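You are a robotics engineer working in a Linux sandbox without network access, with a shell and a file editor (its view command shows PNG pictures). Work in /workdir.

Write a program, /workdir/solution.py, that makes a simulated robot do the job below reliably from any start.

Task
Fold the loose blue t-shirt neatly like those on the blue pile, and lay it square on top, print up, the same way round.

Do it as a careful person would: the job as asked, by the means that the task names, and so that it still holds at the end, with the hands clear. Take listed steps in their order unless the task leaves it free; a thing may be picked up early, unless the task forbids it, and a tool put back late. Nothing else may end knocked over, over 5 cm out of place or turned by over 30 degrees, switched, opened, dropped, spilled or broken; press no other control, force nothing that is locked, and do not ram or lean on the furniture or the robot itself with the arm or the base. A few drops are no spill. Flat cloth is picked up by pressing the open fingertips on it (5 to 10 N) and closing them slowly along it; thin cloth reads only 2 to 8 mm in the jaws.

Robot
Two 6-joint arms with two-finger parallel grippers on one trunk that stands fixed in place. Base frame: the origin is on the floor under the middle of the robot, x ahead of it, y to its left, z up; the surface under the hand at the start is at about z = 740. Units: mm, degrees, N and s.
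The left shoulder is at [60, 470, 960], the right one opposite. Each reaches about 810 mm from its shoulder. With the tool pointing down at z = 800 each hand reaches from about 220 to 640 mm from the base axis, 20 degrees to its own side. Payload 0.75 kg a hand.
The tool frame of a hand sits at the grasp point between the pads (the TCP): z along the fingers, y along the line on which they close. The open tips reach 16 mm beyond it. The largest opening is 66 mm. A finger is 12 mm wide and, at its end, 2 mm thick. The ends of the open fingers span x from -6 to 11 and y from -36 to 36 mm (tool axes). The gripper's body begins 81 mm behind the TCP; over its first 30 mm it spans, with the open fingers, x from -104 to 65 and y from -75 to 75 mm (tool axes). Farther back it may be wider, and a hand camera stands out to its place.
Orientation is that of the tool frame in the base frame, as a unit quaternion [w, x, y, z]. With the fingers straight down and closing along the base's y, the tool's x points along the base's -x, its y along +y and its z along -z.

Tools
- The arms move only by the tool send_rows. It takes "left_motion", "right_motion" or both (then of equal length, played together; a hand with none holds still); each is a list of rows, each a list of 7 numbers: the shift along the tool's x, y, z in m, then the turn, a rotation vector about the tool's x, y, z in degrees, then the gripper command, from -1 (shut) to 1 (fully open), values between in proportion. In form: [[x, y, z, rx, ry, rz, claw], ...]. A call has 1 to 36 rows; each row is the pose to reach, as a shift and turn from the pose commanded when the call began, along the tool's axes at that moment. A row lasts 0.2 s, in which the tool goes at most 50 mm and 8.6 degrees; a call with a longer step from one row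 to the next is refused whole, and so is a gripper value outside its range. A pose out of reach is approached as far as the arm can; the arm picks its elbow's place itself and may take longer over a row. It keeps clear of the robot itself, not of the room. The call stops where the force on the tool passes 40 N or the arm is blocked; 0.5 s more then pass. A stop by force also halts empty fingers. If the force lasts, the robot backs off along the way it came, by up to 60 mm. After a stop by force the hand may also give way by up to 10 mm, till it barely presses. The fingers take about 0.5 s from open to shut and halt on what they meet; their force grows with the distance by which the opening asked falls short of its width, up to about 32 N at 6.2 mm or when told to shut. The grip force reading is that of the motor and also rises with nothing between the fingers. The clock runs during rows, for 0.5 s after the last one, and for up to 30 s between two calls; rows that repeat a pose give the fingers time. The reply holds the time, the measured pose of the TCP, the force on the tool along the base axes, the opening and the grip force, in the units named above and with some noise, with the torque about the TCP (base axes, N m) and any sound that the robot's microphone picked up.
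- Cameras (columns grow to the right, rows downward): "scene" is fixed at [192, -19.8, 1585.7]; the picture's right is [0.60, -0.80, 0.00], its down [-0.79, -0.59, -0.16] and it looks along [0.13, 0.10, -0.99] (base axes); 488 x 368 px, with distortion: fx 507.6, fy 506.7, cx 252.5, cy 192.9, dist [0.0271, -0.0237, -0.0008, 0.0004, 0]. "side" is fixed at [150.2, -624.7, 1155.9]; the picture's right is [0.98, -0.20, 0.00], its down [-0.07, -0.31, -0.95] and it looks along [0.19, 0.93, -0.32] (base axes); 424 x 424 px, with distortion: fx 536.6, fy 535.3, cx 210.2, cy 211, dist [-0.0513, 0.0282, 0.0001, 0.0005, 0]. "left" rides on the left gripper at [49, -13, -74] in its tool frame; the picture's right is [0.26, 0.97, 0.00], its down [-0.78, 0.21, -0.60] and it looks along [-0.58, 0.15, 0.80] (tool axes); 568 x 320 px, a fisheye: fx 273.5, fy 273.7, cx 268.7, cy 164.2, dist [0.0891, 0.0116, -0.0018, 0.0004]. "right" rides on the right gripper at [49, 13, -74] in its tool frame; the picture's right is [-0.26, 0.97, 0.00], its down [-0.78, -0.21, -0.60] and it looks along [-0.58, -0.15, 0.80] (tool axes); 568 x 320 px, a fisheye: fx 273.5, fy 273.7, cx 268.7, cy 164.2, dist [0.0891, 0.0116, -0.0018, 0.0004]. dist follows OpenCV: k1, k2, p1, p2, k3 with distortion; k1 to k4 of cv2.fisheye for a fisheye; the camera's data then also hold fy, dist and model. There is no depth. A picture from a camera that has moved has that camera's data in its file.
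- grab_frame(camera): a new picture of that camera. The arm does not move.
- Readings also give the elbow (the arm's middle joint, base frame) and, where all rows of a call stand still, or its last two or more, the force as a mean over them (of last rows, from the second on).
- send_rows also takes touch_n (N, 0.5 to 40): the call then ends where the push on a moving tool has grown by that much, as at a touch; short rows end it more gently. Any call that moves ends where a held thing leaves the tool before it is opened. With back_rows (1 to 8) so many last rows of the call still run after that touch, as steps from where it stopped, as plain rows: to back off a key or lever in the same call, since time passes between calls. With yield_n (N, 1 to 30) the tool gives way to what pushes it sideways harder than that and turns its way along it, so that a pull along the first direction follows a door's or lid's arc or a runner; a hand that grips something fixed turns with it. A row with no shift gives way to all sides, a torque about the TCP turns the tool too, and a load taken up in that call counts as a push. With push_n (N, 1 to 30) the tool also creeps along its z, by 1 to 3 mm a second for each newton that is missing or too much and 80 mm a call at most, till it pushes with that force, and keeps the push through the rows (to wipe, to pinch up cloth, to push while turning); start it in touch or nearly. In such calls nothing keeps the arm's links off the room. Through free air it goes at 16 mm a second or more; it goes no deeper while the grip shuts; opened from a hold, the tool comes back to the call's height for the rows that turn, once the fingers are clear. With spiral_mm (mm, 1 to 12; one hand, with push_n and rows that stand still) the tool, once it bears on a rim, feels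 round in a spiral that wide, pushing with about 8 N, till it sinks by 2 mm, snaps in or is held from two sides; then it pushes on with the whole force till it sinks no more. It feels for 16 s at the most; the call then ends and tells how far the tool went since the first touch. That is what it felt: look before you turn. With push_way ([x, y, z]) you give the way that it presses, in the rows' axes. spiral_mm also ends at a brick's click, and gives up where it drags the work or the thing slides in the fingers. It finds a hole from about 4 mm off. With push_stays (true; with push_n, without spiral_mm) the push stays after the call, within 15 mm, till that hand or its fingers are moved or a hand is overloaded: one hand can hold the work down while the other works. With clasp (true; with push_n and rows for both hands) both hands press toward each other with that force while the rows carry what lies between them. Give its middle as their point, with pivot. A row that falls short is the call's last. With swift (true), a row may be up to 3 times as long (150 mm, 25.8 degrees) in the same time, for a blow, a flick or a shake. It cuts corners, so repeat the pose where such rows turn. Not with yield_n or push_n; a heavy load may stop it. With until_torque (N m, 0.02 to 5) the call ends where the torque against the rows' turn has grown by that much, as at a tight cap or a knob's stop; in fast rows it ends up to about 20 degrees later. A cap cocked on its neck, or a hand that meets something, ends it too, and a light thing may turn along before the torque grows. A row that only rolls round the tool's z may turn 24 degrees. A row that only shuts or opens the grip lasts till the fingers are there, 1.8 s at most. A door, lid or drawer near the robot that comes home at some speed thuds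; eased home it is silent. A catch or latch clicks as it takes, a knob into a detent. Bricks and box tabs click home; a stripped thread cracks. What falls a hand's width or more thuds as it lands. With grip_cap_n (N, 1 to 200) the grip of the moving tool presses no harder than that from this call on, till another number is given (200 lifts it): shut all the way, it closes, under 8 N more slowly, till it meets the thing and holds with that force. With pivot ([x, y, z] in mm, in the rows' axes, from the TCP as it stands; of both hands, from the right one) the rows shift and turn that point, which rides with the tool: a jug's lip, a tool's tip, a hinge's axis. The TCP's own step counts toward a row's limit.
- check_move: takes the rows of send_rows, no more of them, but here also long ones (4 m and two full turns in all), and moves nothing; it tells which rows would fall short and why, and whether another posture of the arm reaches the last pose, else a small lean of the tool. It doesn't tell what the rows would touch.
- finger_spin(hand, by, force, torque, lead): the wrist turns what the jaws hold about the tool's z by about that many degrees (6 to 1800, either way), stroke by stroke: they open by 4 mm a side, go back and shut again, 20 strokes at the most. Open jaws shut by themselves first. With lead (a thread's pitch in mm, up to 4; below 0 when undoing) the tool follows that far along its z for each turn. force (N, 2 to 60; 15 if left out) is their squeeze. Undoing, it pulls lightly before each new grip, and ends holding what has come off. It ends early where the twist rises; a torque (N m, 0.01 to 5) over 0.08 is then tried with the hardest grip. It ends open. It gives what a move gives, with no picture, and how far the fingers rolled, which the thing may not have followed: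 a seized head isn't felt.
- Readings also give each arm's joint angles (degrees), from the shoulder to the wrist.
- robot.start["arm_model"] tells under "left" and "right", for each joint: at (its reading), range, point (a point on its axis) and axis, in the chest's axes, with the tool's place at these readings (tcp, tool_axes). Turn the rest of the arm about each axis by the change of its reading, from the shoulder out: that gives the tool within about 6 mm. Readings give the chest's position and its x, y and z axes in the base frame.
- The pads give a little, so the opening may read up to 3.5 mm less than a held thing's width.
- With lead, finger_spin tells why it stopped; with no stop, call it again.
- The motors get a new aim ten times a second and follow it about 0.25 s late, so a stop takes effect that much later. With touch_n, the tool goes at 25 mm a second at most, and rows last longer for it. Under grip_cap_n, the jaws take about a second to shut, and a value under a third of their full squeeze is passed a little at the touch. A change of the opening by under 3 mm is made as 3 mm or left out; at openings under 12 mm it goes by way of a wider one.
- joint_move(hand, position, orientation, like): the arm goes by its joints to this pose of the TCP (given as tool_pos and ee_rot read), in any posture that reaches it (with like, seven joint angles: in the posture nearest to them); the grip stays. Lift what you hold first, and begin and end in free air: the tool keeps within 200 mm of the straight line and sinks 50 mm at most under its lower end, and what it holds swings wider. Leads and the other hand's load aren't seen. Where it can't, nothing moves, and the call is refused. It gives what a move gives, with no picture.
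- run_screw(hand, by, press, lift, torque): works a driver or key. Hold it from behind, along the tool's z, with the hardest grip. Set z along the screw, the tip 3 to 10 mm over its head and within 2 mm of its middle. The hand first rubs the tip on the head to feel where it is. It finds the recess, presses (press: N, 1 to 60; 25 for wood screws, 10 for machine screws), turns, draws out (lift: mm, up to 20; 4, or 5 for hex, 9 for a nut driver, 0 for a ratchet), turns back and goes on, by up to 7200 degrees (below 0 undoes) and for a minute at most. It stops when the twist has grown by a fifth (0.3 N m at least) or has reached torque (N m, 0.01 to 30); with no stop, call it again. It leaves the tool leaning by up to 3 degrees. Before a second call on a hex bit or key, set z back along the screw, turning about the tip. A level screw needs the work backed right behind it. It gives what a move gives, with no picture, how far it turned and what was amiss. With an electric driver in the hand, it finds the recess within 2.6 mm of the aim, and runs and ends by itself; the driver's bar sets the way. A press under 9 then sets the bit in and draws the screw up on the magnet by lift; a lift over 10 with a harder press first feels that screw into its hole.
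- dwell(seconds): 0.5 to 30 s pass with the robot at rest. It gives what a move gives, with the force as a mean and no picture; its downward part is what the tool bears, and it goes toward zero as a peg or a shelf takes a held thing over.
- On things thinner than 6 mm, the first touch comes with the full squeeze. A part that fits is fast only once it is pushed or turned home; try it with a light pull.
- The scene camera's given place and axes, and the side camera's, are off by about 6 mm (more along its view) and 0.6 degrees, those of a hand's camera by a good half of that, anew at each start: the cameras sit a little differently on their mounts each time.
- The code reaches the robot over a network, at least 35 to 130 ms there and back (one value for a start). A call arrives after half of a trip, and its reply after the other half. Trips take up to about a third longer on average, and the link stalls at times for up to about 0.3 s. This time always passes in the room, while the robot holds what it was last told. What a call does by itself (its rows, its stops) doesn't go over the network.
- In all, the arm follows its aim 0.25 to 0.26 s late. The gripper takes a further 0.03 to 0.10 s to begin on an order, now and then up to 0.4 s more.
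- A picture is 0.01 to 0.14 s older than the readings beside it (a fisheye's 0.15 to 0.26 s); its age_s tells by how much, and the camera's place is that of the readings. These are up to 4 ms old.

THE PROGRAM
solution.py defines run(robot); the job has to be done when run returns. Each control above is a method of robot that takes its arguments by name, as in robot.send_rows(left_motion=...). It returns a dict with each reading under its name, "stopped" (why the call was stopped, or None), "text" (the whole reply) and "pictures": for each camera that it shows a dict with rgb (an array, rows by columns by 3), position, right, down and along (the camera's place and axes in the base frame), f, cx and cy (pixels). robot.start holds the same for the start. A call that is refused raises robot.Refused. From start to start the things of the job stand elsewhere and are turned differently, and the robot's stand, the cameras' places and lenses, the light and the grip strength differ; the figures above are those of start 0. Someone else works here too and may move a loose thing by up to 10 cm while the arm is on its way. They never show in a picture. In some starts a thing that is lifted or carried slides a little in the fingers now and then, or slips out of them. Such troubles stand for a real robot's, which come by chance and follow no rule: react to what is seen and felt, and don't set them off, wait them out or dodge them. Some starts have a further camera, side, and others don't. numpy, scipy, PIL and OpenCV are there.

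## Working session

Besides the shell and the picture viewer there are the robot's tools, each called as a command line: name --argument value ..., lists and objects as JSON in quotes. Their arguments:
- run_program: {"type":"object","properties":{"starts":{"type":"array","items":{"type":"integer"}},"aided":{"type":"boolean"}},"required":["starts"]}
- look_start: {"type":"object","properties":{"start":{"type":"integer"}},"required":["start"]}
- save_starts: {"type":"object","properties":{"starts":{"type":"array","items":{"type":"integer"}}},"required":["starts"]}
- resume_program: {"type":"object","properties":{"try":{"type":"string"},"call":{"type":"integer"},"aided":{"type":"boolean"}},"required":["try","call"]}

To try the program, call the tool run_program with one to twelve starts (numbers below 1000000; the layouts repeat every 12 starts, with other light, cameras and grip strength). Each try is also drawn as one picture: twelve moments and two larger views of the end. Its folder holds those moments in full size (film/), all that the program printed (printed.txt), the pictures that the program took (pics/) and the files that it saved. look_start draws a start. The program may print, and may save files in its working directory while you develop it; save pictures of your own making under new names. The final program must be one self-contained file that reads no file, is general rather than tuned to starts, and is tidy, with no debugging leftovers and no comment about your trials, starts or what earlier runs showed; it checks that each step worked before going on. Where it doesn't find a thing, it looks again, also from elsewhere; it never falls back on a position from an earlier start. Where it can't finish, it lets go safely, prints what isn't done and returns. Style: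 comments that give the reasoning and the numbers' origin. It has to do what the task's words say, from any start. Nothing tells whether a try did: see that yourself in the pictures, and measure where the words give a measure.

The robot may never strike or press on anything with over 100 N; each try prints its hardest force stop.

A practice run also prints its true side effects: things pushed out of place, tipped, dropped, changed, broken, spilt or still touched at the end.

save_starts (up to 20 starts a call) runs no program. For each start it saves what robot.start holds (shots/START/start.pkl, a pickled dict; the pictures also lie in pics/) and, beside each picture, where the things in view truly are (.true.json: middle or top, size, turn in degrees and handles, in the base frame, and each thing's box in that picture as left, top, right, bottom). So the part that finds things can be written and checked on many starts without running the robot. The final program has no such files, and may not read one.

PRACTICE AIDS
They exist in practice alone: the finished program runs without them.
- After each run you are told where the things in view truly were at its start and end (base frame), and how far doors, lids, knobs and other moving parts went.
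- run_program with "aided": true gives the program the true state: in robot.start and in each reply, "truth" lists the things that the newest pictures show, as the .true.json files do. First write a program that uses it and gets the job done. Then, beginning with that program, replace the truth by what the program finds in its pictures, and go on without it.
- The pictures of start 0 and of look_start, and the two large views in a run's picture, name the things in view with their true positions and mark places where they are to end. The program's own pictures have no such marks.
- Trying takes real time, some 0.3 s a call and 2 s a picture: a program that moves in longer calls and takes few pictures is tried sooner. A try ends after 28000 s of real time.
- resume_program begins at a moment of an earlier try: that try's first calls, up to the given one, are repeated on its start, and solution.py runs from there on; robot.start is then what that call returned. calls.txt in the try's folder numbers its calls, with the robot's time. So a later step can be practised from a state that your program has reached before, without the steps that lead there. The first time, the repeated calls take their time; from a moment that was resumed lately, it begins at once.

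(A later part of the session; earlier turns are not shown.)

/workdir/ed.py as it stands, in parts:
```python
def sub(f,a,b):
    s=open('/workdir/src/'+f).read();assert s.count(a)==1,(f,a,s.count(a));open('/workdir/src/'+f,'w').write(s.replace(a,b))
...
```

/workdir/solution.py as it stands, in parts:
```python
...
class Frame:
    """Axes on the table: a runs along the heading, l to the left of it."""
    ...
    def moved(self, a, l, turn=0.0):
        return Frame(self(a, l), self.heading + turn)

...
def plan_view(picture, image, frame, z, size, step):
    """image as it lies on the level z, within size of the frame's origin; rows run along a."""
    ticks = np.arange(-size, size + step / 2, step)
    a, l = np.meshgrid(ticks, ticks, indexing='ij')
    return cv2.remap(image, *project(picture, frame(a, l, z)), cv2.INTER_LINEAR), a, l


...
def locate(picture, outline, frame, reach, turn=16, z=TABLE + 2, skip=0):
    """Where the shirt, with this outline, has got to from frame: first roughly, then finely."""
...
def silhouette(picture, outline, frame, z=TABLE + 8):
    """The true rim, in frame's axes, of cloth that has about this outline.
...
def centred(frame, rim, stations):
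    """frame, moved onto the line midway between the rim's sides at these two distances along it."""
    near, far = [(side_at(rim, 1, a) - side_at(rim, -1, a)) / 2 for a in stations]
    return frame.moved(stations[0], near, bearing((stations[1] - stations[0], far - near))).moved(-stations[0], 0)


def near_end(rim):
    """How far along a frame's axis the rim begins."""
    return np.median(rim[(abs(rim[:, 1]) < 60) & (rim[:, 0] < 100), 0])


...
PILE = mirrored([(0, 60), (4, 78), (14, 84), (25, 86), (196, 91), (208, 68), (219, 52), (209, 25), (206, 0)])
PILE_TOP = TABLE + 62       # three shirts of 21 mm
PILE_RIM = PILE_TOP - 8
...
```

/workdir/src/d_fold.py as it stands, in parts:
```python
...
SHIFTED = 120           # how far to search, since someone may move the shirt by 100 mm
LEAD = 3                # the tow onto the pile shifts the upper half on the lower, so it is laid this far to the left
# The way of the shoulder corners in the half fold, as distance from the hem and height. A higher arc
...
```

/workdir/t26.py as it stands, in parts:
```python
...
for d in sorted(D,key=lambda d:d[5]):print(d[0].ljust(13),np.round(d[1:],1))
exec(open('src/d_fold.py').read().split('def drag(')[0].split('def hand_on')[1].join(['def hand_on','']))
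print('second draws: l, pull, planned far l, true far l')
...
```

```bash
cd /workdir && cat src/e_lay.py src/f_run.py mk.py tr.py e3.py; tail -14 tr.txt
```

```text
# ------------------------------------------------------------------ laying

# The frame of a folded shirt has its origin in the middle of the fold and heads for the collar.
FOLDED = mirrored([(0, 94.5), (205, 94.5), (217, 68), (229, 53), (218, 25), (215, 0)])
# The shirts on the pile have rounder corners, and their rims stand out most 8 mm under their tops.
PILE = mirrored([(0, 60), (4, 78), (14, 84), (25, 86), (196, 91), (208, 68), (219, 52), (209, 25), (206, 0)])
PILE_TOP = TABLE + 62       # three shirts of 21 mm
PILE_RIM = PILE_TOP - 8
# Lifted by its side, the shirt's open corner droops, and the pile's wall would tuck it under. So the
# shirt is towed on this much too far out, where that corner hangs past the pile, and drawn back after.
OVERHANG = 52
LAST_DRAW = 34      # so much of that is kept for a second pull, which corrects the first
BALANCE = 102       # from the fold to abreast of the middle of the weight
# The towing tips' height over the pile's top, by their place across it. They rise just before its wall at -95,
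# and so high that the hand bears most of the shirt: dragged over that edge, it would draw the pile's top one along.
CLIMB = [(-150, -37), (-130, 10), (-110, 45), (-85, 75), (-55, 105), (-25, 118)]
# From there they sink on an arc round the shirt's trailing side, to a shirt's thickness up; by the way still to go.
SETTLE = [(-70, 118), (-42, 92), (-18, 58), (0, 18)]


def find_packet(arms, frame):
    """The frame and the rim of the folded shirt, which lies about in this frame, and the picture of it."""
    frame, picture = find(arms, FOLDED, frame, SHIFTED, 32, TABLE + 14)
    rim = silhouette(picture, FOLDED, frame, TABLE + 14)
    fold = near_end(rim)
    log('packet', frame.moved(fold, 0).origin[:2].round(), frame.heading, np.ptp(rim, axis=0).round())  #DEV
    return frame.moved(fold, 0), rim - (fold, 0), picture


def find_mark(arms, frame):
    """Checks that the shirt lies folded with its print up. Gives its frame, and the rainbow's place in that."""
    frame, _, picture = find_packet(arms, frame)
    truth('half')  #DEV
    return frame, rainbow(picture, frame, TABLE + 28).origin[:2]


def find_pile(arms):
    """The frame of the pile's top shirt, to within the few centimetres that a hand's camera is off."""
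    # The scene camera seldom sees the pile. These views cover the left hand's reach beside the shirt.
    for place in ((380, 460), (380, 660), (560, 460), (560, 660), (380, 280)):
        for _ in range(3):
            picture = look_down(arms, place)
            guess = Frame(place, 0).moved(-115, 0)
            frame, fit = match(picture, PILE, guess, (115, 0), 260, 180, range(-90, 90, 6), 6, PILE_RIM)
            log('pile?', place, frame(115, 0)[:2].round(), frame.heading, round(fit, 2))  #DEV
            if fit < 0.6 or np.linalg.norm(frame(115, 0)[:2] - place) < 45:
                break
            place = frame(115, 0)[:2]
        frame, fit = match(picture, PILE, frame, (115, 0), 170, 12, np.arange(-6, 6.1), 1.5, PILE_RIM)
        log('pile', frame(115, 0)[:2].round(), frame.heading, round(fit, 2))  #DEV
        truth('pile')  #DEV
        if fit > 0.8:
            # The rainbow stands 55 mm from the fold; the other way round it would lie beyond the middle.
            if rainbow(picture, frame, PILE_TOP).origin[0] > 100 or abs(frame.heading) > 60:
                raise Trouble('the pile does not head away from the robot, as it must for the left hand')
            return frame
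    raise Trouble('the pile was not found')


def gauge_pile(arms, frame):
    """A view from above the bare pile, and the pile's frame in it.

    The camera is a few degrees off, but alike each time in that view. So the shirt is later measured against this.
    """
    for _ in range(3):
        view = frame.moved(135, 12)     # the pile and the shirt's overhang then show between the fingers
        picture = look_down(arms, view.origin, view.heading)
        frame = locate(picture, PILE, frame, SHIFTED, z=PILE_RIM)
        log('gauge', view.local(frame(135, 12)).round(), round(frame.heading - view.heading, 1))  #DEV
        if np.linalg.norm(frame(135, 12) - view.origin) < 18:
            break
    for _ in range(2):
        rim = silhouette(picture, PILE, frame, PILE_RIM)
        frame = centred(frame, rim, (45, 165)).moved(near_end(rim), 0)
    log('seen', freeze(frame))  #DEV
    truth('bare')  #DEV
    return view, frame


def survey_pile(arms, frame):
    """The pile's frame as the left hand reads it in the posture in which it lays the shirt down."""
    far = Spot('left', PILE, frame, (196, 91), 0, 66, 43, PILE_TOP, PILE_RIM)
    shoulder = sight(arms, far, (120, 70, 30))
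    near = Spot('left', PILE, far.frame, (40, 86.5), 0, 66, 43, PILE_TOP, PILE_RIM, straight=True)
    heading = bearing(shoulder - sight(arms, near, (30,))) - bearing(far.edge - near.edge)
    arms.play({'left': near.above([90])})
    log('survey', Frame(shoulder, heading)(-86, -91).round(), round(heading, 1))  #DEV
    return Frame(shoulder, heading).moved(*-far.edge)


def turn_round(arms, frame, pile):
    """Tows the shirt by the middle of its fold to the pile's right, and swings it round there.

    It follows like a trailer whose axle lies 165 mm behind the hand. So the way is planned for that
    axle: a swing to face the goal, a straight run, and a swing to the pile's heading.
    """
    arms.park(['left'])
    frame, rim, _ = find_packet(arms, frame)
    grip = Spot('left', rim, frame, (0, 0), -270, 44, 27, z=TABLE + 12, thick=30, roll=4, straight=True)
    pinch(arms, [grip], within=7)
    unmoved(arms, FOLDED, frame, 36, TABLE + 14)
    # 335 mm from the pile's axis the swinging hand clears it, even if the pile was seen 30 mm off.
    # From 410 to 560 mm out, the hand keeps off the base plate and in reach.
    drawbar, beside = 165, -335
    start, goal = grip.frame(drawbar + grip.got[0], grip.got[1]), pile(drawbar + OVERHANG, beside)
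    goal[0] = np.clip(goal[0], 410, 560)
    while pile.local(goal)[1] > beside:
        goal[1] -= 2
    # The shirt trails the hand's swing by 8 degrees. Headed farther to the right, its side would be out of reach.
    way, heading = bearing(goal - start), max(pile.heading, -8)
    axles = ([(start, t) for t in np.linspace(frame.heading - 180, way, 8)]
             + [(start + (goal - start) * u, way) for u in np.linspace(0, 1, 10)[1:]]
             + [(goal, t) for t in np.linspace(way, heading + 188, 22)[1:]])
    arms.play({'left': [pose('left', axle + drawbar * unit(t) + [0, 0, TABLE + 25], posture(t - 90), spare=35)
                        for axle, t in axles]})
    show(arms, 'turned', ['left'])  #DEV
    let_go(arms, ['left'], 40, away={'left': 22 * unit(heading + 188)})
    arms.play({'left': [pose('left', np.r_[goal[:2], TABLE + 190], posture(20), 66)]})
    arms.park(['left'])
    return Frame(goal, heading).moved(-drawbar, 0)


def take_side(arms, frame, rim):
    """Pinches both halves at the shirt's left side, abreast of the middle of its weight."""
    # A straight side does not tell the place along it, so the hand first sights the fold's corner.
    corner = Spot('left', rim, frame, (0, side_at(rim, 1, 30)), 0, 44, 26, z=TABLE + 18, thick=30, roll=4)
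    sight(arms, corner, (90, 50, 24))
    grip = Spot('left', rim, corner.frame, (BALANCE, side_at(rim, 1, BALANCE)), 0, 66, 56,
                z=TABLE + 12, thick=30, roll=4, straight=True)
    # One half alone reads about 4 mm in the jaws, and would be pulled off the other.
    pinch(arms, [grip], within=7, thinnest=5.5, give=10)
    unmoved(arms, FOLDED, frame, 36, TABLE + 14)
    log('got', grip.got.round(), (grip.frame.origin - frame.origin).round())  #DEV
    return grip


def tow_onto(arms, frame, pile):
    """Tows the shirt by its side up onto the pile. Held so, it has its axle 130 mm behind the hand."""
    frame, rim, _ = find_packet(arms, frame)
    truth('round')  #DEV
    view, seen = gauge_pile(arms, pile)
    pile = survey_pile(arms, seen)
    log('P', pile.origin, pile.heading, 'W', frame.origin, frame.heading)  #DEV
    grip = take_side(arms, frame, rim)
    return tow_held(arms, grip, pile, view, seen)  #DEV
def tow_held(arms, grip, pile, view, seen):  #DEV
    check('held', arms, grip, pile, view, seen, MARK[0])  #DEV
    drawbar, last = 130, grip.got[1] - 12       # the jaws have gathered this much cloth, which spreads again
    begun, arrive = grip.frame.heading + 90, pile.heading + 90
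    start = grip.frame(*grip.got) - drawbar * unit(begun)
    end = pile(grip.got[0] + OVERHANG, last) - drawbar * unit(arrive)
    # The axle runs on a Bezier curve that does its turning early, on the table, and meets the pile square.
    u, span = np.linspace(0, 1, 200)[:, None], np.linalg.norm(end - start)
    axle = ((1 - u) ** 3 * start + 3 * u * (1 - u) ** 2 * (start + 0.2 * span * unit(begun))
            + 3 * u ** 2 * (1 - u) * (end - 0.6 * span * unit(arrive)) + u ** 3 * end)
    travel = np.array([bearing(step) for step in np.gradient(axle, axis=0)])
    tips = axle + drawbar * np.array([unit(t) for t in travel])
    profile = np.array(CLIMB + [(last + l, up) for l, up in SETTLE])
    tips[:, 2] = PILE_TOP + np.interp(pile.local(tips)[:, 1], *profile.T)
    length = np.r_[0, np.cumsum(np.linalg.norm(np.diff(tips, axis=0), axis=1))]
    picks = np.searchsorted(length, np.linspace(0, length[-1] - 1e-6, 2 + int(length[-1] / 34)))
    if PROBE: picks = probe_tow(arms, pile, grip, tips, travel, picks)  #DEV
    arms.play({'left': [pose('left', tips[i], posture(travel[i] - 90 + grip.azimuth), spare=35) for i in picks]})
    show(arms, 'laid', ['left'])  #DEV
    let_go(arms, ['left'], 40, away={'left': 28 * unit(arrive)})
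    return pile, view, seen


def on_pile(arms, view, seen, mark):
    """The shirt's frame in the axes of the pile, which was seen so in this view.

    Blue on blue its fold is hard to see, but its rainbow stands at mark on it, and its sides show against the table.
    """
    picture = look_down(arms, view.origin, view.heading)
    # Towing draws the upper half, and the rainbow with it, 4 mm toward the fold and 8 mm to the left.
    lies = rainbow(picture, seen, PILE_TOP + 28).moved(4 - mark[0], -8 - mark[1])
    log('  print', lies.origin[:2].round(), round(lies.heading))  #DEV
    # A finger hides what lies beyond the pile's far end.
    stations = 45, np.clip(190 - lies.origin[0], 110, 165)
    for _ in range(2):
        rim = silhouette(picture, FOLDED, seen.moved(*lies.origin[:2], lies.heading), PILE_TOP + 10)
        lies = centred(lies, rim, stations)
    if abs(lies(BALANCE, 0)[1]) > 60:
        raise Trouble('the shirt did not get onto the pile')
    # The towed side lies higher, and so looks 4 mm wider than it is.
    return lies.moved(0, -2)


def misfit(lies):
    """How far the corners of a shirt with this frame, in the pile's axes, are from lying evenly on it."""
    corners = FOLDED[[0, 1, -2, -1]]
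    return np.linalg.norm(lies(*corners.T)[:, :2] - corners, axis=1)


def best_draw(lies):
    """The place on the fold to take, and the pull, that leave the shirt squarest. Off the middle, a pull turns it."""
    def end(l, pull):
        return dragged(lies, (18, l), pull, 65, BALANCE)

    # Each pull is made as long as it takes to bring the fold to the pile's; near a corner the grip is less sure.
    plans = [(l, np.array([-lies.origin[0], aside, 0])) for l in range(-55, 41, 5) for aside in range(-30, 31, 6)]
    plans = [(l, pull - (end(l, pull).origin[0], 0, 0)) for l, pull in plans]
    return min(plans, key=lambda plan: (misfit(end(*plan)) ** 2).mean() + (plan[0] / 8) ** 2)


def sight_end(arms, pile):
    """The pile's frame as the left hand reads it in the posture in which it draws, from the near left corner."""
    corner = Spot('left', PILE, pile, (4, 80), 90, 54, 0, PILE_TOP + 5, PILE_RIM, thick=27, roll=4)
    corner.at = np.array([0, 60.0])
    sight(arms, corner, (90, 50, 24))
    return corner.frame


def draw_fold(arms, pile, lies):
    """Draws the shirt by its fold toward the pile's."""
    l, pull = best_draw(lies)
    # How a pull turns the shirt is sure only to 4 degrees in 50 mm. So a long one stops early, and is aimed anew.
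    if lies.origin[0] > LAST_DRAW + 8:
        pull *= 1 - LAST_DRAW / lies.origin[0]
    log('draw', l, pull.round(), 'plan', (lambda f: (f.origin[:2].round(), round(f.heading, 1)))(dragged(lies, (18, l), pull, 65, BALANCE)))  #DEV
    grip = Spot('left', PILE, pile, (0, 45), 90, 44, 0, PILE_TOP + 5, PILE_RIM, thick=27, roll=4, straight=True)
    # The jaws straddle the fold. The towed side lies thicker, which puts the middle of the drag 6 mm to the left.
    grip.at = lies(3, l + 6)[:2]
    # The outer finger is to stand 12 mm within the pile's round edge, on which it would snag.
    grip.at[0] += np.clip(12 + grip.opening / 2 - grip.at[0], 0, 9)
    pinch(arms, [grip], within=7)
    # Shutting the jaws has drawn the fold 5 mm already.
    way = grip.got + np.linspace(0, pull[:2] + (5, 0), 6)
    arms.play({'left': [pose('left', grip.frame(a, l, grip.top + grip.rise + 14), grip.rot) for a, l in way]})
    show(arms, 'drawn', ['left'])  #DEV
    let_go(arms, ['left'], 40, 55, away={'left': -22 * pile.axes[0]})


def draw_square(arms, pile, view, seen, mark):
    """Draws the shirt back until it lies square on the pile."""
    lies = persist(arms, on_pile, view, seen, mark)
    truth('over')  #DEV
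    log('over lies', lies.origin[:2].round(), round(lies.heading, 1))  #DEV
    pile = persist(arms, sight_end, pile)
    for _ in range(4):
        if lies.origin[0] < 16:     # with less of the pile bare, the outer finger has nothing to stand on
            break
        try:
            draw_fold(arms, pile, lies)
        except Trouble:
            log('TROUBLE', __import__('sys').exc_info()[1])  #DEV
            arms.clear()
        lies = persist(arms, on_pile, view, seen, mark)
        log('lies', lies.origin[:2].round(), round(lies.heading, 1), misfit(lies).round())  #DEV
        truth('laid')  #DEV
    truth('end')  #DEV
    # Its edges are to lie within 25 mm of the pile's.
    if np.abs(lies(*FOLDED.T)[:, :2] - FOLDED).max() > 25:
        raise Trouble('the shirt does not lie square on the pile')


# ----------------------------------------------------------------- the job

def persist(arms, step, *known):
    """Each step begins by looking, and checks what it sees. So after trouble it can let go and begin again."""
    for tries in range(3):
        try:
            return step(arms, *known)
        except Trouble:
            trouble = __import__('sys').exc_info()[1]  #DEV
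            log('TROUBLE', step.__name__, trouble)  #DEV
            if tries == 2:
                raise
            arms.clear()


def run(robot):
    robot = count(robot)  #DEV
    arms = Arms(robot)
    undone = 'folded and laid on the pile'
    try:
        arms.park()
        side, frame, lies = persist(arms, fold_first_side)
        frame = persist(arms, fold_second_side, side, frame, lies)
        frame = persist(arms, fold_in_half, frame)
        frame, mark = persist(arms, find_mark, frame)
        MARK[0] = mark  #DEV
        undone = 'laid on the pile'
        pile = persist(arms, find_pile)
        frame = persist(arms, turn_round, frame, pile)
        check('tow', arms, frame, pile, mark)  #DEV
        pile, view, seen = persist(arms, tow_onto, frame, pile)
        undone = 'laid square with the pile'
        check('square', arms, pile, view, seen, mark)  #DEV
        draw_square(arms, pile, view, seen, mark)
    except (Trouble, robot.Refused) as trouble:
        print(f'The shirt is not {undone}: {trouble}')
    try:
        arms.clear()
    except (Trouble, robot.Refused) as trouble:
        print(f'The hands are not parked: {trouble}')
import sys,pickle,glob,os
keys={tuple(pickle.load(open(f,'rb'))['left_tool_pos']):int(f.split('/')[1]) for f in glob.glob('shots/*/start.pkl')}
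fs=sorted(glob.glob('src/[a-z]_*.py'))
src=''.join(open(f).read() for f in fs)
if sys.argv[1:]==['final']:
    src=''.join(l for l in src.splitlines(True) if '#DEV' not in l)
else:
    src+=open('src/dev.py').read()+f"KEYS={keys!r}\n"+'CKS=['+','.join(open(f).read() for q in open('cks.txt').read().split() for f in sorted(glob.glob(f'runs/{q}*/ck_*.txt')))+']\n'+''.join(open('src/'+a+'.py').read()+'\n' for a in sys.argv[1:])
import re
src=re.sub(r'\n+# -----',r'\n\n\n# -----',src)
open('solution.py','w').write(src);compile(src,'s','exec')
# start: shirt middle, hem corner x2, neck, top pile shirt (x,y,turned) or None, second (x,y,turned)
import numpy as np,sys
exec(open('src/a_base.py').read())
D={}
for l in open('tr.txt'):
    v=l.split()
    if v and v[0].startswith(sys.argv[1]):D[v[0]]=list(map(float,v[1:]))
for k,v in D.items():
    F=Frame(v[8:10],v[10]+90).moved(-114.5,0)
    m,h1,h2,n=[F.local(np.array(v[i:i+2])) for i in (0,2,4,6)]
    print(k,'middle',(m-(114.5,0)).round(),'hem',h1.round(),h2.round(),'hem mid l',round((h1[1]+h2[1])/2),'neck',n.round())
# unaided runs: bare pile view and last top view, rectified about the pile as the program's own gauge finds it; outline of the pile's nominal size drawn in
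import glob,cv2,numpy as np,sys
from geo import *
exec(open('solution.py').read())
ims=[]
for r in sorted(glob.glob(f'runs/{sys.argv[1]}*'),key=lambda r:int(r.split('start')[1])):
    ps=[p for p in map(loadpic,sorted(glob.glob(r+'/pics/*left.png'))[1:]) if p['position'][2]>1060 and p['along'][2]<-.9]
    last=ps[-1];same=[p for p in ps if np.linalg.norm(np.array(p['position'])-last['position'])<8 and np.dot(p['right'],last['right'])>.999]
    t=[l.split() for l in open('tr.txt') if l.startswith(r[5:9]+r.split('start')[1]+' ')][0];F=Frame(np.array(t[9:11],float),float(t[11])+90).moved(-114.5,0)
    for bare in same[:-1][::-1][::-1]:
        try:G=locate(bare,PILE,F,60,z=PILE_RIM)
        except Trouble:continue
        for _ in range(2):
            rim=silhouette(bare,PILE,G,PILE_RIM);G=centred(G,rim,(45,165)).moved(near_end(rim),0)
        break
    rim=silhouette(last,FOLDED,G,PILE_TOP+10);v=rim[rim[:,0]<215]
    print(r[5:],'near',near_end(rim).round(),'left',[round(side_at(rim,1,a,15)) for a in (30,100,170)],v[:,1].max().round(),'right',[round(side_at(rim,-1,a,15)) for a in (30,100,170)],-v[:,1].min().round(),'width',np.ptp(v[:,1]).round())
    im=np.ascontiguousarray(plan_view(last,np.ascontiguousarray(last['rgb'][:,:,::-1]),G.moved(115,0),PILE_TOP+10,160,1)[0][::-1,::-1])
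    P=np.array([(160-l,160-(a-115)) for a,l in PILE]).round().astype('i4');cv2.polylines(im,[P],True,(0,255,255),1)
    cv2.putText(im,r.split('start')[1],(3,14),0,0.45,(0,255,255),1);ims.append(im)
c=4
while len(ims)%c:ims.append(ims[0]*0)
cv2.imwrite('m.png',np.vstack([np.hstack(ims[i:i+c]) for i in range(0,len(ims),c)]))
086_76 0 0 0 0 0 0 0 0 339.0 467.0 -106.0
086_74 0 0 0 0 0 0 0 0 399.0 500.0 -115.0
086_75 0 0 0 0 0 0 0 0 376.0 505.0 -114.0
086_69 0 0 0 0 0 0 0 0 388.0 442.0 -78.0
086_71 0 0 0 0 0 0 0 0 345.0 496.0 -64.0
086_73 0 0 0 0 0 0 0 0 373.0 536.0 -116.0
084_126 0 0 0 0 0 0 0 0 398.0 495.0 -70.0
084_129 0 0 0 0 0 0 0 0 390.0 442.0 -78.0
084_50 0 0 0 0 0 0 0 0 398.0 500.0 -114.0
084_127 0 0 0 0 0 0 0 0 377.0 409.0 -80.0
084_130 0 0 0 0 0 0 0 0 372.0 411.0 -69.0
084_125 0 0 0 0 0 0 0 0 394.0 393.0 -90.0
084_57 0 0 0 0 0 0 0 0 388.0 442.0 -78.0
084_122 0 0 0 0 0 0 0 0 393.0 502.0 -114.0
```

```bash
cd /workdir && python - <<'E'
from ed import *
sub('d_fold.py',"LEAD = 3                #","LEAD = 4                #")
E
python mk.py final && cp solution.py dev/solution_091.py && rm -rf dev/src_091 && cp -r src dev/src_091 && grep -n "DEV\|log(\|truth\|show(" solution.py; wc -l solution.py; awk 'length>120' solution.py; python -m pyflakes solution.py 2>&1 | head
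```

```text
1160 solution.py
python3.13: No module named pyflakes
```

run_program --starts '[168,169,170,171,172,173,174,175,176,177,178,179]'

```text
start 168: the program ran to its end; ended at 199 s after 144 calls; force stops 0; side effects: none; picture: runs/091_start168/film.png
truly, at the start (base frame, mm): blue t-shirt middle [457.0, -1.0, 742.0], its own corners (two of the hem, then the upper outer ends) [[304.0, -242.0, 742.0], [180.0, 67.0, 742.0], [469.0, 276.0, 743.0], [657.0, -192.0, 743.0]], the middle of its top edge [645.0, 75.0, 742.0], 100% lying open; folded blue t-shirt middle [363.0, 419.0, 792.0], turned -88.0 degrees; folded blue t-shirt middle [376.0, 420.0, 771.0], turned -87.0 degrees; folded blue t-shirt middle [369.0, 423.0, 750.0], turned -90.0 degrees
truly, at the end (base frame, mm): blue t-shirt middle [353.0, 420.0, 816.0], its own corners (two of the hem, then the upper outer ends) [[441.0, 481.0, 805.0], [441.0, 346.0, 808.0], [377.0, 422.0, 816.0], [341.0, 426.0, 814.0]], the middle of its top edge [462.0, 431.0, 808.0], 27% lying open; folded blue t-shirt middle [363.0, 419.0, 792.0], turned -88.0 degrees; folded blue t-shirt middle [376.0, 420.0, 771.0], turned -87.0 degrees; folded blue t-shirt middle [369.0, 423.0, 750.0], turned -90.0 degrees

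start 169: the program ran to its end; ended at 196 s after 139 calls; force stops 0; side effects: none; picture: runs/091_start169/film.png
truly, at the start (base frame, mm): blue t-shirt middle [432.0, 63.0, 742.0], its own corners (two of the hem, then the upper outer ends) [[191.0, -89.0, 742.0], [211.0, 243.0, 742.0], [562.0, 308.0, 743.0], [532.0, -195.0, 743.0]], the middle of its top edge [635.0, 51.0, 742.0], 100% lying open
truly, at the end (base frame, mm): blue t-shirt middle [366.0, 539.0, 816.0], its own corners (two of the hem, then the upper outer ends) [[461.0, 526.0, 810.0], [421.0, 441.0, 808.0], [392.0, 549.0, 812.0], [364.0, 535.0, 807.0]], the middle of its top edge [470.0, 494.0, 804.0], 27% lying open; folded blue t-shirt middle [373.0, 536.0, 792.0], turned -116.0 degrees; folded blue t-shirt middle [379.0, 533.0, 771.0], turned -115.0 degrees; folded blue t-shirt middle [376.0, 541.0, 750.0], turned -117.0 degrees

start 170: the program ran to its end; ended at 222 s after 146 calls; force stops 0; side effects: none; picture: runs/091_start170/film.png
truly, at the start (base frame, mm): blue t-shirt middle [458.0, 93.0, 742.0], its own corners (two of the hem, then the upper outer ends) [[243.0, -95.0, 742.0], [212.0, 237.0, 742.0], [549.0, 355.0, 743.0], [596.0, -148.0, 743.0]], the middle of its top edge [660.0, 112.0, 742.0], 100% lying open; folded blue t-shirt middle [398.0, 500.0, 792.0], turned -115.0 degrees; folded blue t-shirt middle [405.0, 496.0, 771.0], turned -113.0 degrees; folded blue t-shirt middle [401.0, 506.0, 750.0], turned -116.0 degrees
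truly, at the end (base frame, mm): blue t-shirt middle [398.0, 502.0, 816.0], its own corners (two of the hem, then the upper outer ends) [[506.0, 517.0, 808.0], [446.0, 395.0, 808.0], [453.0, 537.0, 818.0], [414.0, 499.0, 807.0]], the middle of its top edge [499.0, 457.0, 804.0], 27% lying open; folded blue t-shirt middle [398.0, 499.0, 792.0], turned -115.0 degrees; folded blue t-shirt middle [405.0, 496.0, 771.0], turned -113.0 degrees; folded blue t-shirt middle [401.0, 506.0, 750.0], turned -116.0 degrees

start 171: the program ran to its end; ended at 192 s after 138 calls; force stops 0; side effects: none; picture: runs/091_start171/film.png
truly, at the start (base frame, mm): blue t-shirt middle [438.0, 28.0, 742.0], its own corners (two of the hem, then the upper outer ends) [[197.0, -123.0, 742.0], [218.0, 209.0, 742.0], [569.0, 273.0, 743.0], [537.0, -231.0, 743.0]], the middle of its top edge [641.0, 16.0, 742.0], 100% lying open
truly, at the end (base frame, mm): blue t-shirt middle [372.0, 508.0, 816.0], its own corners (two of the hem, then the upper outer ends) [[480.0, 542.0, 808.0], [432.0, 406.0, 808.0], [417.0, 521.0, 815.0], [377.0, 521.0, 810.0]], the middle of its top edge [469.0, 462.0, 806.0], 26% lying open; folded blue t-shirt middle [376.0, 505.0, 792.0], turned -115.0 degrees; folded blue t-shirt middle [382.0, 501.0, 771.0], turned -113.0 degrees; folded blue t-shirt middle [378.0, 510.0, 750.0], turned -116.0 degrees

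start 172: the program ran to its end; ended at 202 s after 136 calls; force stops 0; side effects: none; picture: runs/091_start172/film.png
truly, at the start (base frame, mm): blue t-shirt middle [451.0, 41.0, 742.0], its own corners (two of the hem, then the upper outer ends) [[212.0, -115.0, 742.0], [228.0, 218.0, 742.0], [578.0, 287.0, 743.0], [554.0, -217.0, 743.0]], the middle of its top edge [654.0, 31.0, 742.0], 100% lying open; folded blue t-shirt middle [338.0, 469.0, 792.0], turned -106.0 degrees; folded blue t-shirt middle [347.0, 460.0, 771.0], turned -105.0 degrees; folded blue t-shirt middle [342.0, 469.0, 750.0], turned -108.0 degrees
truly, at the end (base frame, mm): blue t-shirt middle [324.0, 466.0, 816.0], its own corners (two of the hem, then the upper outer ends) [[437.0, 503.0, 813.0], [395.0, 358.0, 808.0], [372.0, 506.0, 829.0], [311.0, 497.0, 808.0]], the middle of its top edge [425.0, 433.0, 810.0], 26% lying open; folded blue t-shirt middle [338.0, 468.0, 792.0], turned -106.0 degrees; folded blue t-shirt middle [347.0, 460.0, 771.0], turned -105.0 degrees; folded blue t-shirt middle [343.0, 469.0, 750.0], turned -108.0 degrees

start 173: the program ran to its end; ended at 209 s after 142 calls; force stops 0; side effects: none; picture: runs/091_start173/film.png
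truly, at the start (base frame, mm): blue t-shirt middle [446.0, -66.0, 742.0], its own corners (two of the hem, then the upper outer ends) [[228.0, -250.0, 742.0], [202.0, 82.0, 742.0], [541.0, 194.0, 743.0], [580.0, -308.0, 743.0]], the middle of its top edge [648.0, -50.0, 742.0], 100% lying open; folded blue t-shirt middle [395.0, 393.0, 792.0], turned -90.0 degrees; folded blue t-shirt middle [407.0, 392.0, 771.0], turned -89.0 degrees; folded blue t-shirt middle [399.0, 396.0, 750.0], turned -92.0 degrees
truly, at the end (base frame, mm): blue t-shirt middle [380.0, 397.0, 816.0], its own corners (two of the hem, then the upper outer ends) [[472.0, 474.0, 809.0], [468.0, 329.0, 808.0], [404.0, 416.0, 807.0], [419.0, 370.0, 819.0]], the middle of its top edge [484.0, 393.0, 810.0], 24% lying open; folded blue t-shirt middle [395.0, 393.0, 792.0], turned -90.0 degrees; folded blue t-shirt middle [408.0, 392.0, 771.0], turned -89.0 degrees; folded blue t-shirt middle [400.0, 395.0, 750.0], turned -92.0 degrees

start 174: the program ran to its end; ended at 191 s after 126 calls; force stops 0; side effects: none; picture: runs/091_start174/film.png
truly, at the start (base frame, mm): blue t-shirt middle [444.0, -66.0, 742.0], its own corners (two of the hem, then the upper outer ends) [[216.0, -238.0, 742.0], [209.0, 95.0, 742.0], [553.0, 189.0, 743.0], [565.0, -316.0, 743.0]], the middle of its top edge [647.0, -62.0, 742.0], 100% lying open; folded blue t-shirt middle [398.0, 495.0, 792.0], turned -70.0 degrees; folded blue t-shirt middle [409.0, 496.0, 771.0], turned -69.0 degrees; folded blue t-shirt middle [402.0, 501.0, 750.0], turned -72.0 degrees
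truly, at the end (base frame, mm): blue t-shirt middle [394.0, 493.0, 815.0], its own corners (two of the hem, then the upper outer ends) [[456.0, 601.0, 809.0], [505.0, 464.0, 807.0], [416.0, 519.0, 807.0], [429.0, 477.0, 812.0]], the middle of its top edge [495.0, 530.0, 810.0], 27% lying open; folded blue t-shirt middle [398.0, 495.0, 792.0], turned -70.0 degrees; folded blue t-shirt middle [409.0, 496.0, 771.0], turned -69.0 degrees; folded blue t-shirt middle [402.0, 501.0, 750.0], turned -72.0 degrees

start 175: the program ran to its end; ended at 225 s after 141 calls; force stops 0; side effects: none; picture: runs/091_start175/film.png
truly, at the start (base frame, mm): blue t-shirt middle [430.0, 40.0, 742.0], its own corners (two of the hem, then the upper outer ends) [[189.0, -111.0, 742.0], [210.0, 221.0, 742.0], [561.0, 285.0, 743.0], [528.0, -219.0, 743.0]], the middle of its top edge [633.0, 28.0, 742.0], 100% lying open; folded blue t-shirt middle [377.0, 409.0, 792.0], turned -80.0 degrees; folded blue t-shirt middle [389.0, 415.0, 771.0], turned -79.0 degrees
truly, at the end (base frame, mm): blue t-shirt middle [370.0, 412.0, 816.0], its own corners (two of the hem, then the upper outer ends) [[457.0, 500.0, 808.0], [481.0, 360.0, 808.0], [382.0, 408.0, 816.0], [373.0, 386.0, 807.0]], the middle of its top edge [466.0, 432.0, 817.0], 26% lying open; folded blue t-shirt middle [377.0, 409.0, 792.0], turned -80.0 degrees; folded blue t-shirt middle [389.0, 415.0, 771.0], turned -79.0 degrees; folded blue t-shirt middle [382.0, 419.0, 750.0], turned -82.0 degrees

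start 176: the program ran to its end; ended at 216 s after 151 calls; force stops 0; side effects: none; picture: runs/091_start176/film.png
truly, at the start (base frame, mm): blue t-shirt middle [428.0, -39.0, 742.0], its own corners (two of the hem, then the upper outer ends) [[205.0, -217.0, 742.0], [188.0, 115.0, 742.0], [530.0, 219.0, 743.0], [556.0, -285.0, 743.0]], the middle of its top edge [631.0, -28.0, 742.0], 100% lying open; folded blue t-shirt middle [408.0, 385.0, 792.0], turned -69.0 degrees; folded blue t-shirt middle [419.0, 384.0, 771.0], turned -67.0 degrees; folded blue t-shirt middle [412.0, 388.0, 750.0], turned -70.0 degrees
truly, at the end (base frame, mm): blue t-shirt middle [401.0, 384.0, 815.0], its own corners (two of the hem, then the upper outer ends) [[457.0, 496.0, 809.0], [518.0, 364.0, 808.0], [413.0, 431.0, 809.0], [444.0, 340.0, 823.0]], the middle of its top edge [496.0, 432.0, 809.0], 27% lying open; folded blue t-shirt middle [408.0, 384.0, 792.0], turned -68.0 degrees; folded blue t-shirt middle [419.0, 384.0, 771.0], turned -67.0 degrees; folded blue t-shirt middle [411.0, 388.0, 750.0], turned -70.0 degrees

start 177: the program ran to its end; ended at 216 s after 138 calls; force stops 0; side effects: none; picture: runs/091_start177/film.png
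truly, at the start (base frame, mm): blue t-shirt middle [451.0, 53.0, 742.0], its own corners (two of the hem, then the upper outer ends) [[223.0, -119.0, 742.0], [216.0, 214.0, 742.0], [560.0, 308.0, 743.0], [572.0, -197.0, 742.0]], the middle of its top edge [654.0, 57.0, 742.0], 100% lying open; folded blue t-shirt middle [388.0, 442.0, 792.0], turned -79.0 degrees; folded blue t-shirt middle [400.0, 447.0, 771.0], turned -77.0 degrees; folded blue t-shirt middle [393.0, 452.0, 750.0], turned -80.0 degrees
truly, at the end (base frame, mm): blue t-shirt middle [377.0, 440.0, 816.0], its own corners (two of the hem, then the upper outer ends) [[461.0, 520.0, 809.0], [494.0, 372.0, 808.0], [387.0, 503.0, 827.0], [362.0, 452.0, 814.0]], the middle of its top edge [476.0, 466.0, 810.0], 26% lying open; folded blue t-shirt middle [389.0, 442.0, 792.0], turned -78.0 degrees; folded blue t-shirt middle [400.0, 447.0, 771.0], turned -77.0 degrees; folded blue t-shirt middle [393.0, 452.0, 750.0], turned -80.0 degrees

start 178: the program ran to its end; ended at 198 s after 145 calls; force stops 0; side effects: none; picture: runs/091_start178/film.png
truly, at the start (base frame, mm): blue t-shirt middle [460.0, 68.0, 742.0], its own corners (two of the hem, then the upper outer ends) [[231.0, -102.0, 742.0], [226.0, 231.0, 742.0], [569.0, 321.0, 742.0], [579.0, -183.0, 743.0]], the middle of its top edge [663.0, 71.0, 742.0], 100% lying open; folded blue t-shirt middle [371.0, 412.0, 792.0], turned -70.0 degrees; folded blue t-shirt middle [382.0, 411.0, 771.0], turned -68.0 degrees; folded blue t-shirt middle [374.0, 416.0, 750.0], turned -71.0 degrees
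truly, at the end (base frame, mm): blue t-shirt middle [350.0, 405.0, 816.0], its own corners (two of the hem, then the upper outer ends) [[426.0, 463.0, 815.0], [468.0, 374.0, 808.0], [355.0, 458.0, 816.0], [359.0, 404.0, 807.0]], the middle of its top edge [453.0, 438.0, 808.0], 26% lying open; folded blue t-shirt middle [372.0, 411.0, 792.0], turned -69.0 degrees; folded blue t-shirt middle [382.0, 411.0, 771.0], turned -68.0 degrees; folded blue t-shirt middle [375.0, 416.0, 750.0], turned -71.0 degrees

start 179: the program ran to its end; ended at 192 s after 133 calls; force stops 0; side effects: none; picture: runs/091_start179/film.png
truly, at the start (base frame, mm): blue t-shirt middle [437.0, 20.0, 742.0], its own corners (two of the hem, then the upper outer ends) [[199.0, -137.0, 742.0], [213.0, 196.0, 742.0], [563.0, 267.0, 743.0], [541.0, -237.0, 743.0]], the middle of its top edge [640.0, 11.0, 742.0], 100% lying open; folded blue t-shirt middle [344.0, 496.0, 792.0], turned -64.0 degrees; folded blue t-shirt middle [354.0, 495.0, 771.0], turned -63.0 degrees
truly, at the end (base frame, mm): blue t-shirt middle [336.0, 492.0, 816.0], its own corners (two of the hem, then the upper outer ends) [[395.0, 578.0, 808.0], [455.0, 458.0, 808.0], [338.0, 545.0, 814.0], [359.0, 491.0, 813.0]], the middle of its top edge [425.0, 541.0, 815.0], 27% lying open; folded blue t-shirt middle [344.0, 496.0, 792.0], turned -64.0 degrees; folded blue t-shirt middle [354.0, 495.0, 771.0], turned -63.0 degrees; folded blue t-shirt middle [346.0, 497.0, 750.0], turned -66.0 degrees
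```

```bash
cd /workdir && cat >> tr.txt <<'E'
091_168 353 420 441 481 441 346 462 431 363 419 -88
091_169 366 539 461 526 421 441 470 494 373 536 -116
091_170 398 502 506 517 446 395 499 457 398 499 -115
091_171 372 508 480 542 432 406 469 462 376 505 -115
091_172 324 466 437 503 395 358 425 433 338 468 -106
091_173 380 397 472 474 468 329 484 393 395 393 -90
091_174 394 493 456 601 505 464 495 530 398 495 -70
091_175 370 412 457 500 481 360 466 432 377 409 -80
091_176 401 384 457 496 518 364 496 432 408 384 -68
091_177 377 440 461 520 494 372 476 466 389 442 -78
091_178 350 405 426 463 468 374 453 438 372 411 -69
091_179 336 492 395 578 455 458 425 541 344 496 -64
E
python tr.py 091; python e3.py 091; for d in runs/091_*; do echo $d $(cat $d/printed.txt); done
```

```text
091_168 middle [-10.   1.] hem [195.  59.] [190. -76.] hem mid l -8 neck [214.   9.]
091_169 middle [-8. -0.] hem [198.  30.] [199. -64.] hem mid l -17 neck [220.   5.]
091_170 middle [-1.  3.] hem [205.  62.] [202. -74.] hem mid l -6 neck [224.   5.]
091_171 middle [-5.  1.] hem [193.  77.] [207. -66.] hem mid l 6 neck [217.   0.]
091_172 middle [-13.  -6.] hem [200.  61.] [200. -90.] hem mid l -15 neck [208. -10.]
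091_173 middle [-15.   4.] hem [192.  81.] [188. -64.] hem mid l 9 neck [204.   0.]
091_174 middle [-4. -1.] hem [205.  80.] [204. -66.] hem mid l 7 neck [218.  -0.]
091_175 middle [-6.  4.] hem [209.  76.] [208. -66.] hem mid l 5 neck [206.   7.]
091_176 middle [-6.  3.] hem [202.  85.] [209. -60.] hem mid l 13 neck [214.  12.]
091_177 middle [-12.   1.] hem [201.  61.] [203. -90.] hem mid l -14 neck [205.   5.]
091_178 middle [-23.   2.] hem [184.  29.] [191. -69.] hem mid l -20 neck [200.  -4.]
091_179 middle [-9. -0.] hem [196.  51.] [198. -83.] hem mid l -16 neck [207.   5.]
091_start168 near -4.0 left [89, 92, 98] 99.0 right [89, 94, 94] 96.0 width 195.0
091_start169 near 0.0 left [82, 93, 96] 98.0 right [90, 89, 92] 94.0 width 192.0
091_start170 near 4.0 left [83, 90, 99] 99.0 right [88, 90, 96] 97.0 width 196.0
091_start171 near -4.0 left [87, 93, 100] 100.0 right [87, 96, 99] 99.0 width 199.0
091_start172 near 0.0 left [85, 84, 89] 90.0 right [94, 103, 108] 109.0 width 199.0
091_start173 near -12.0 left [85, 93, 98] 99.0 right [87, 88, 87] 92.0 width 191.0
091_start174 near -2.0 left [86, 91, 97] 100.0 right [92, 98, 102] 106.0 width 206.0
091_start175 near -0.0 left [85, 92, 94] 95.0 right [79, 88, 91] 94.0 width 189.0
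091_start176 near -4.0 left [82, 93, 101] 102.0 right [90, 92, 86] 94.0 width 196.0
091_start177 near -4.0 left [89, 93, 92] 96.0 right [90, 100, 106] 110.0 width 206.0
091_start178 near -12.0 left [93, 96, 96] 98.0 right [93, 94, 95] 98.0 width 196.0
091_start179 near 2.0 left [84, 91, 100] 102.0 right [93, 100, 105] 107.0 width 209.0
runs/091_start168
runs/091_start169
runs/091_start170
runs/091_start171
runs/091_start172
runs/091_start173
runs/091_start174
runs/091_start175
runs/091_start176
runs/091_start177
runs/091_start178
runs/091_start179
```

View /workdir/m.png

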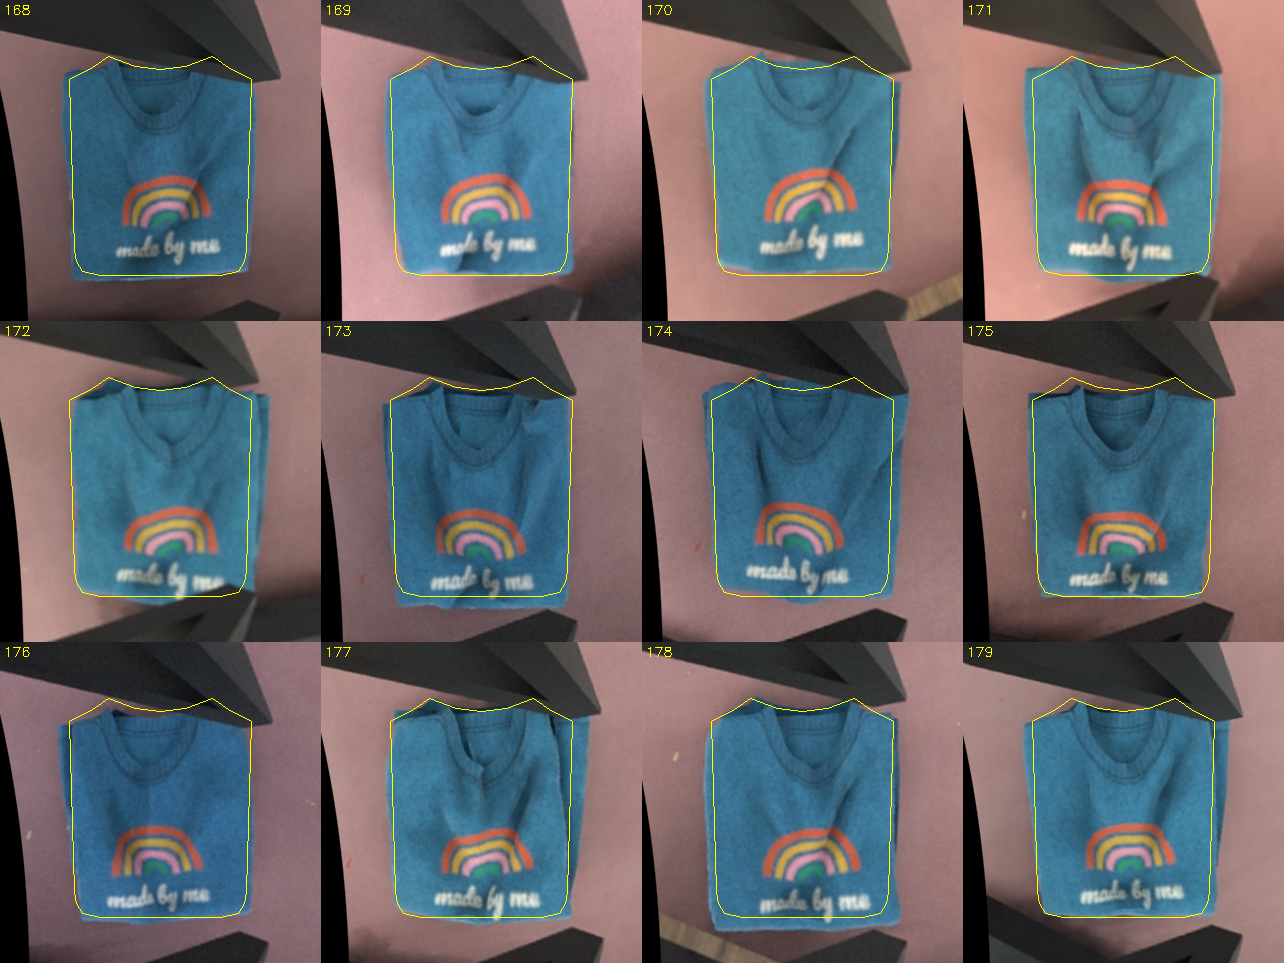

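```bash
cd /workdir && ls runs/091_start177/film runs/091_start177/pics | tr '\n' ' '; cat > z1.py <<'E'
import glob,cv2,numpy as np,sys
from geo import *
exec(open('solution.py').read())
ims=[]
for k in sys.argv[2:]:
    r=f'runs/{sys.argv[1]}_start{k}'
    ps=[p for p in map(loadpic,sorted(glob.glob(r+'/pics/*left.png'))[1:]) if p['position'][2]>1060 and p['along'][2]<-.9]
    last=ps[-1];same=[p for p in ps if np.linalg.norm(np.array(p['position'])-last['position'])<8 and np.dot(p['right'],last['right'])>.999]
    t=[l.split() for l in open('tr.txt') if l.startswith(r[5:9]+k+' ')][0];F=Frame(np.array(t[9:11],float),float(t[11])+90).moved(-114.5,0)
    for bare in same[:-1]:
        try:G=locate(bare,PILE,F,60,z=PILE_RIM)
        except Trouble:continue
        for _ in range(2):
            rim=silhouette(bare,PILE,G,PILE_RIM);G=centred(G,rim,(45,165)).moved(near_end(rim),0)
        break
    row=[]
    for p,z in ((bare,PILE_RIM),(last,PILE_TOP+10)):
        im=np.ascontiguousarray(plan_view(p,np.ascontiguousarray(p['rgb'][:,:,::-1]),G.moved(115,0),z,140,.5)[0][::-1,::-1])
        for l in range(-120,121,10):cv2.line(im,(280-2*l,0),(280-2*l,8 if l%50 else 16),(0,255,255),1)
        for a in range(-20,251,10):cv2.line(im,(0,280-2*(a-115)),(8 if a%50 else 16,280-2*(a-115)),(0,255,255),1)
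        cv2.putText(im,k,(20,34),0,0.6,(0,255,255),1);row.append(im)
    ims.append(np.vstack(row))
cv2.imwrite('m1.png',np.hstack(ims))
E
python z1.py 091 177 178 172
```

```text
runs/091_start177/film: 00_0s.png 01_15s.png 02_23s.png 03_38s.png 04_55s.png 05_74s.png 06_88s.png 07_97s.png 08_115s.png 09_146s.png 10_178s.png 11_216s.png  runs/091_start177/pics: 000_left.json 000_left.png 000_right.json 000_right.png 000_scene.json 000_scene.png 000_side.json 000_side.png 002_scene.json 002_scene.png 004_left.json 004_left.png 008_left.json 008_left.png 010_scene.json 010_scene.png 014_scene.json 014_scene.png 016_scene.json 016_scene.png 020_scene.json 020_scene.png 022_right.json 022_right.png 026_right.json 026_right.png 028_scene.json 028_scene.png 031_scene.json 031_scene.png 033_scene.json 033_scene.png 035_scene.json 035_scene.png 039_scene.json 039_scene.png 042_left.json 042_left.png 044_left.json 044_left.png 052_scene.json 052_scene.png 054_left.json 054_left.png 055_right.json 055_right.png 060_left.json 060_left.png 061_right.json 061_right.png 067_left.json 067_left.png 069_scene.json 069_scene.png 072_scene.json 072_scene.png 073_left.json 073_left.png 074_right.json 074_right.png 075_scene.json 075_scene.png 077_scene.json 077_scene.png 082_scene.json 082_scene.png 084_left.json 084_left.png 087_scene.json 087_scene.png 089_left.json 089_left.png 095_scene.json 095_scene.png 103_scene.json 103_scene.png 105_left.json 105_left.png 108_left.json 108_left.png 110_left.json 110_left.png 113_left.json 113_left.png 115_left.json 115_left.png 121_scene.json 121_scene.png 126_left.json 126_left.png 128_left.json 128_left.png 130_left.json 130_left.png 144_left.json 144_left.png 146_left.json 146_left.png 159_left.json 159_left.png 
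```

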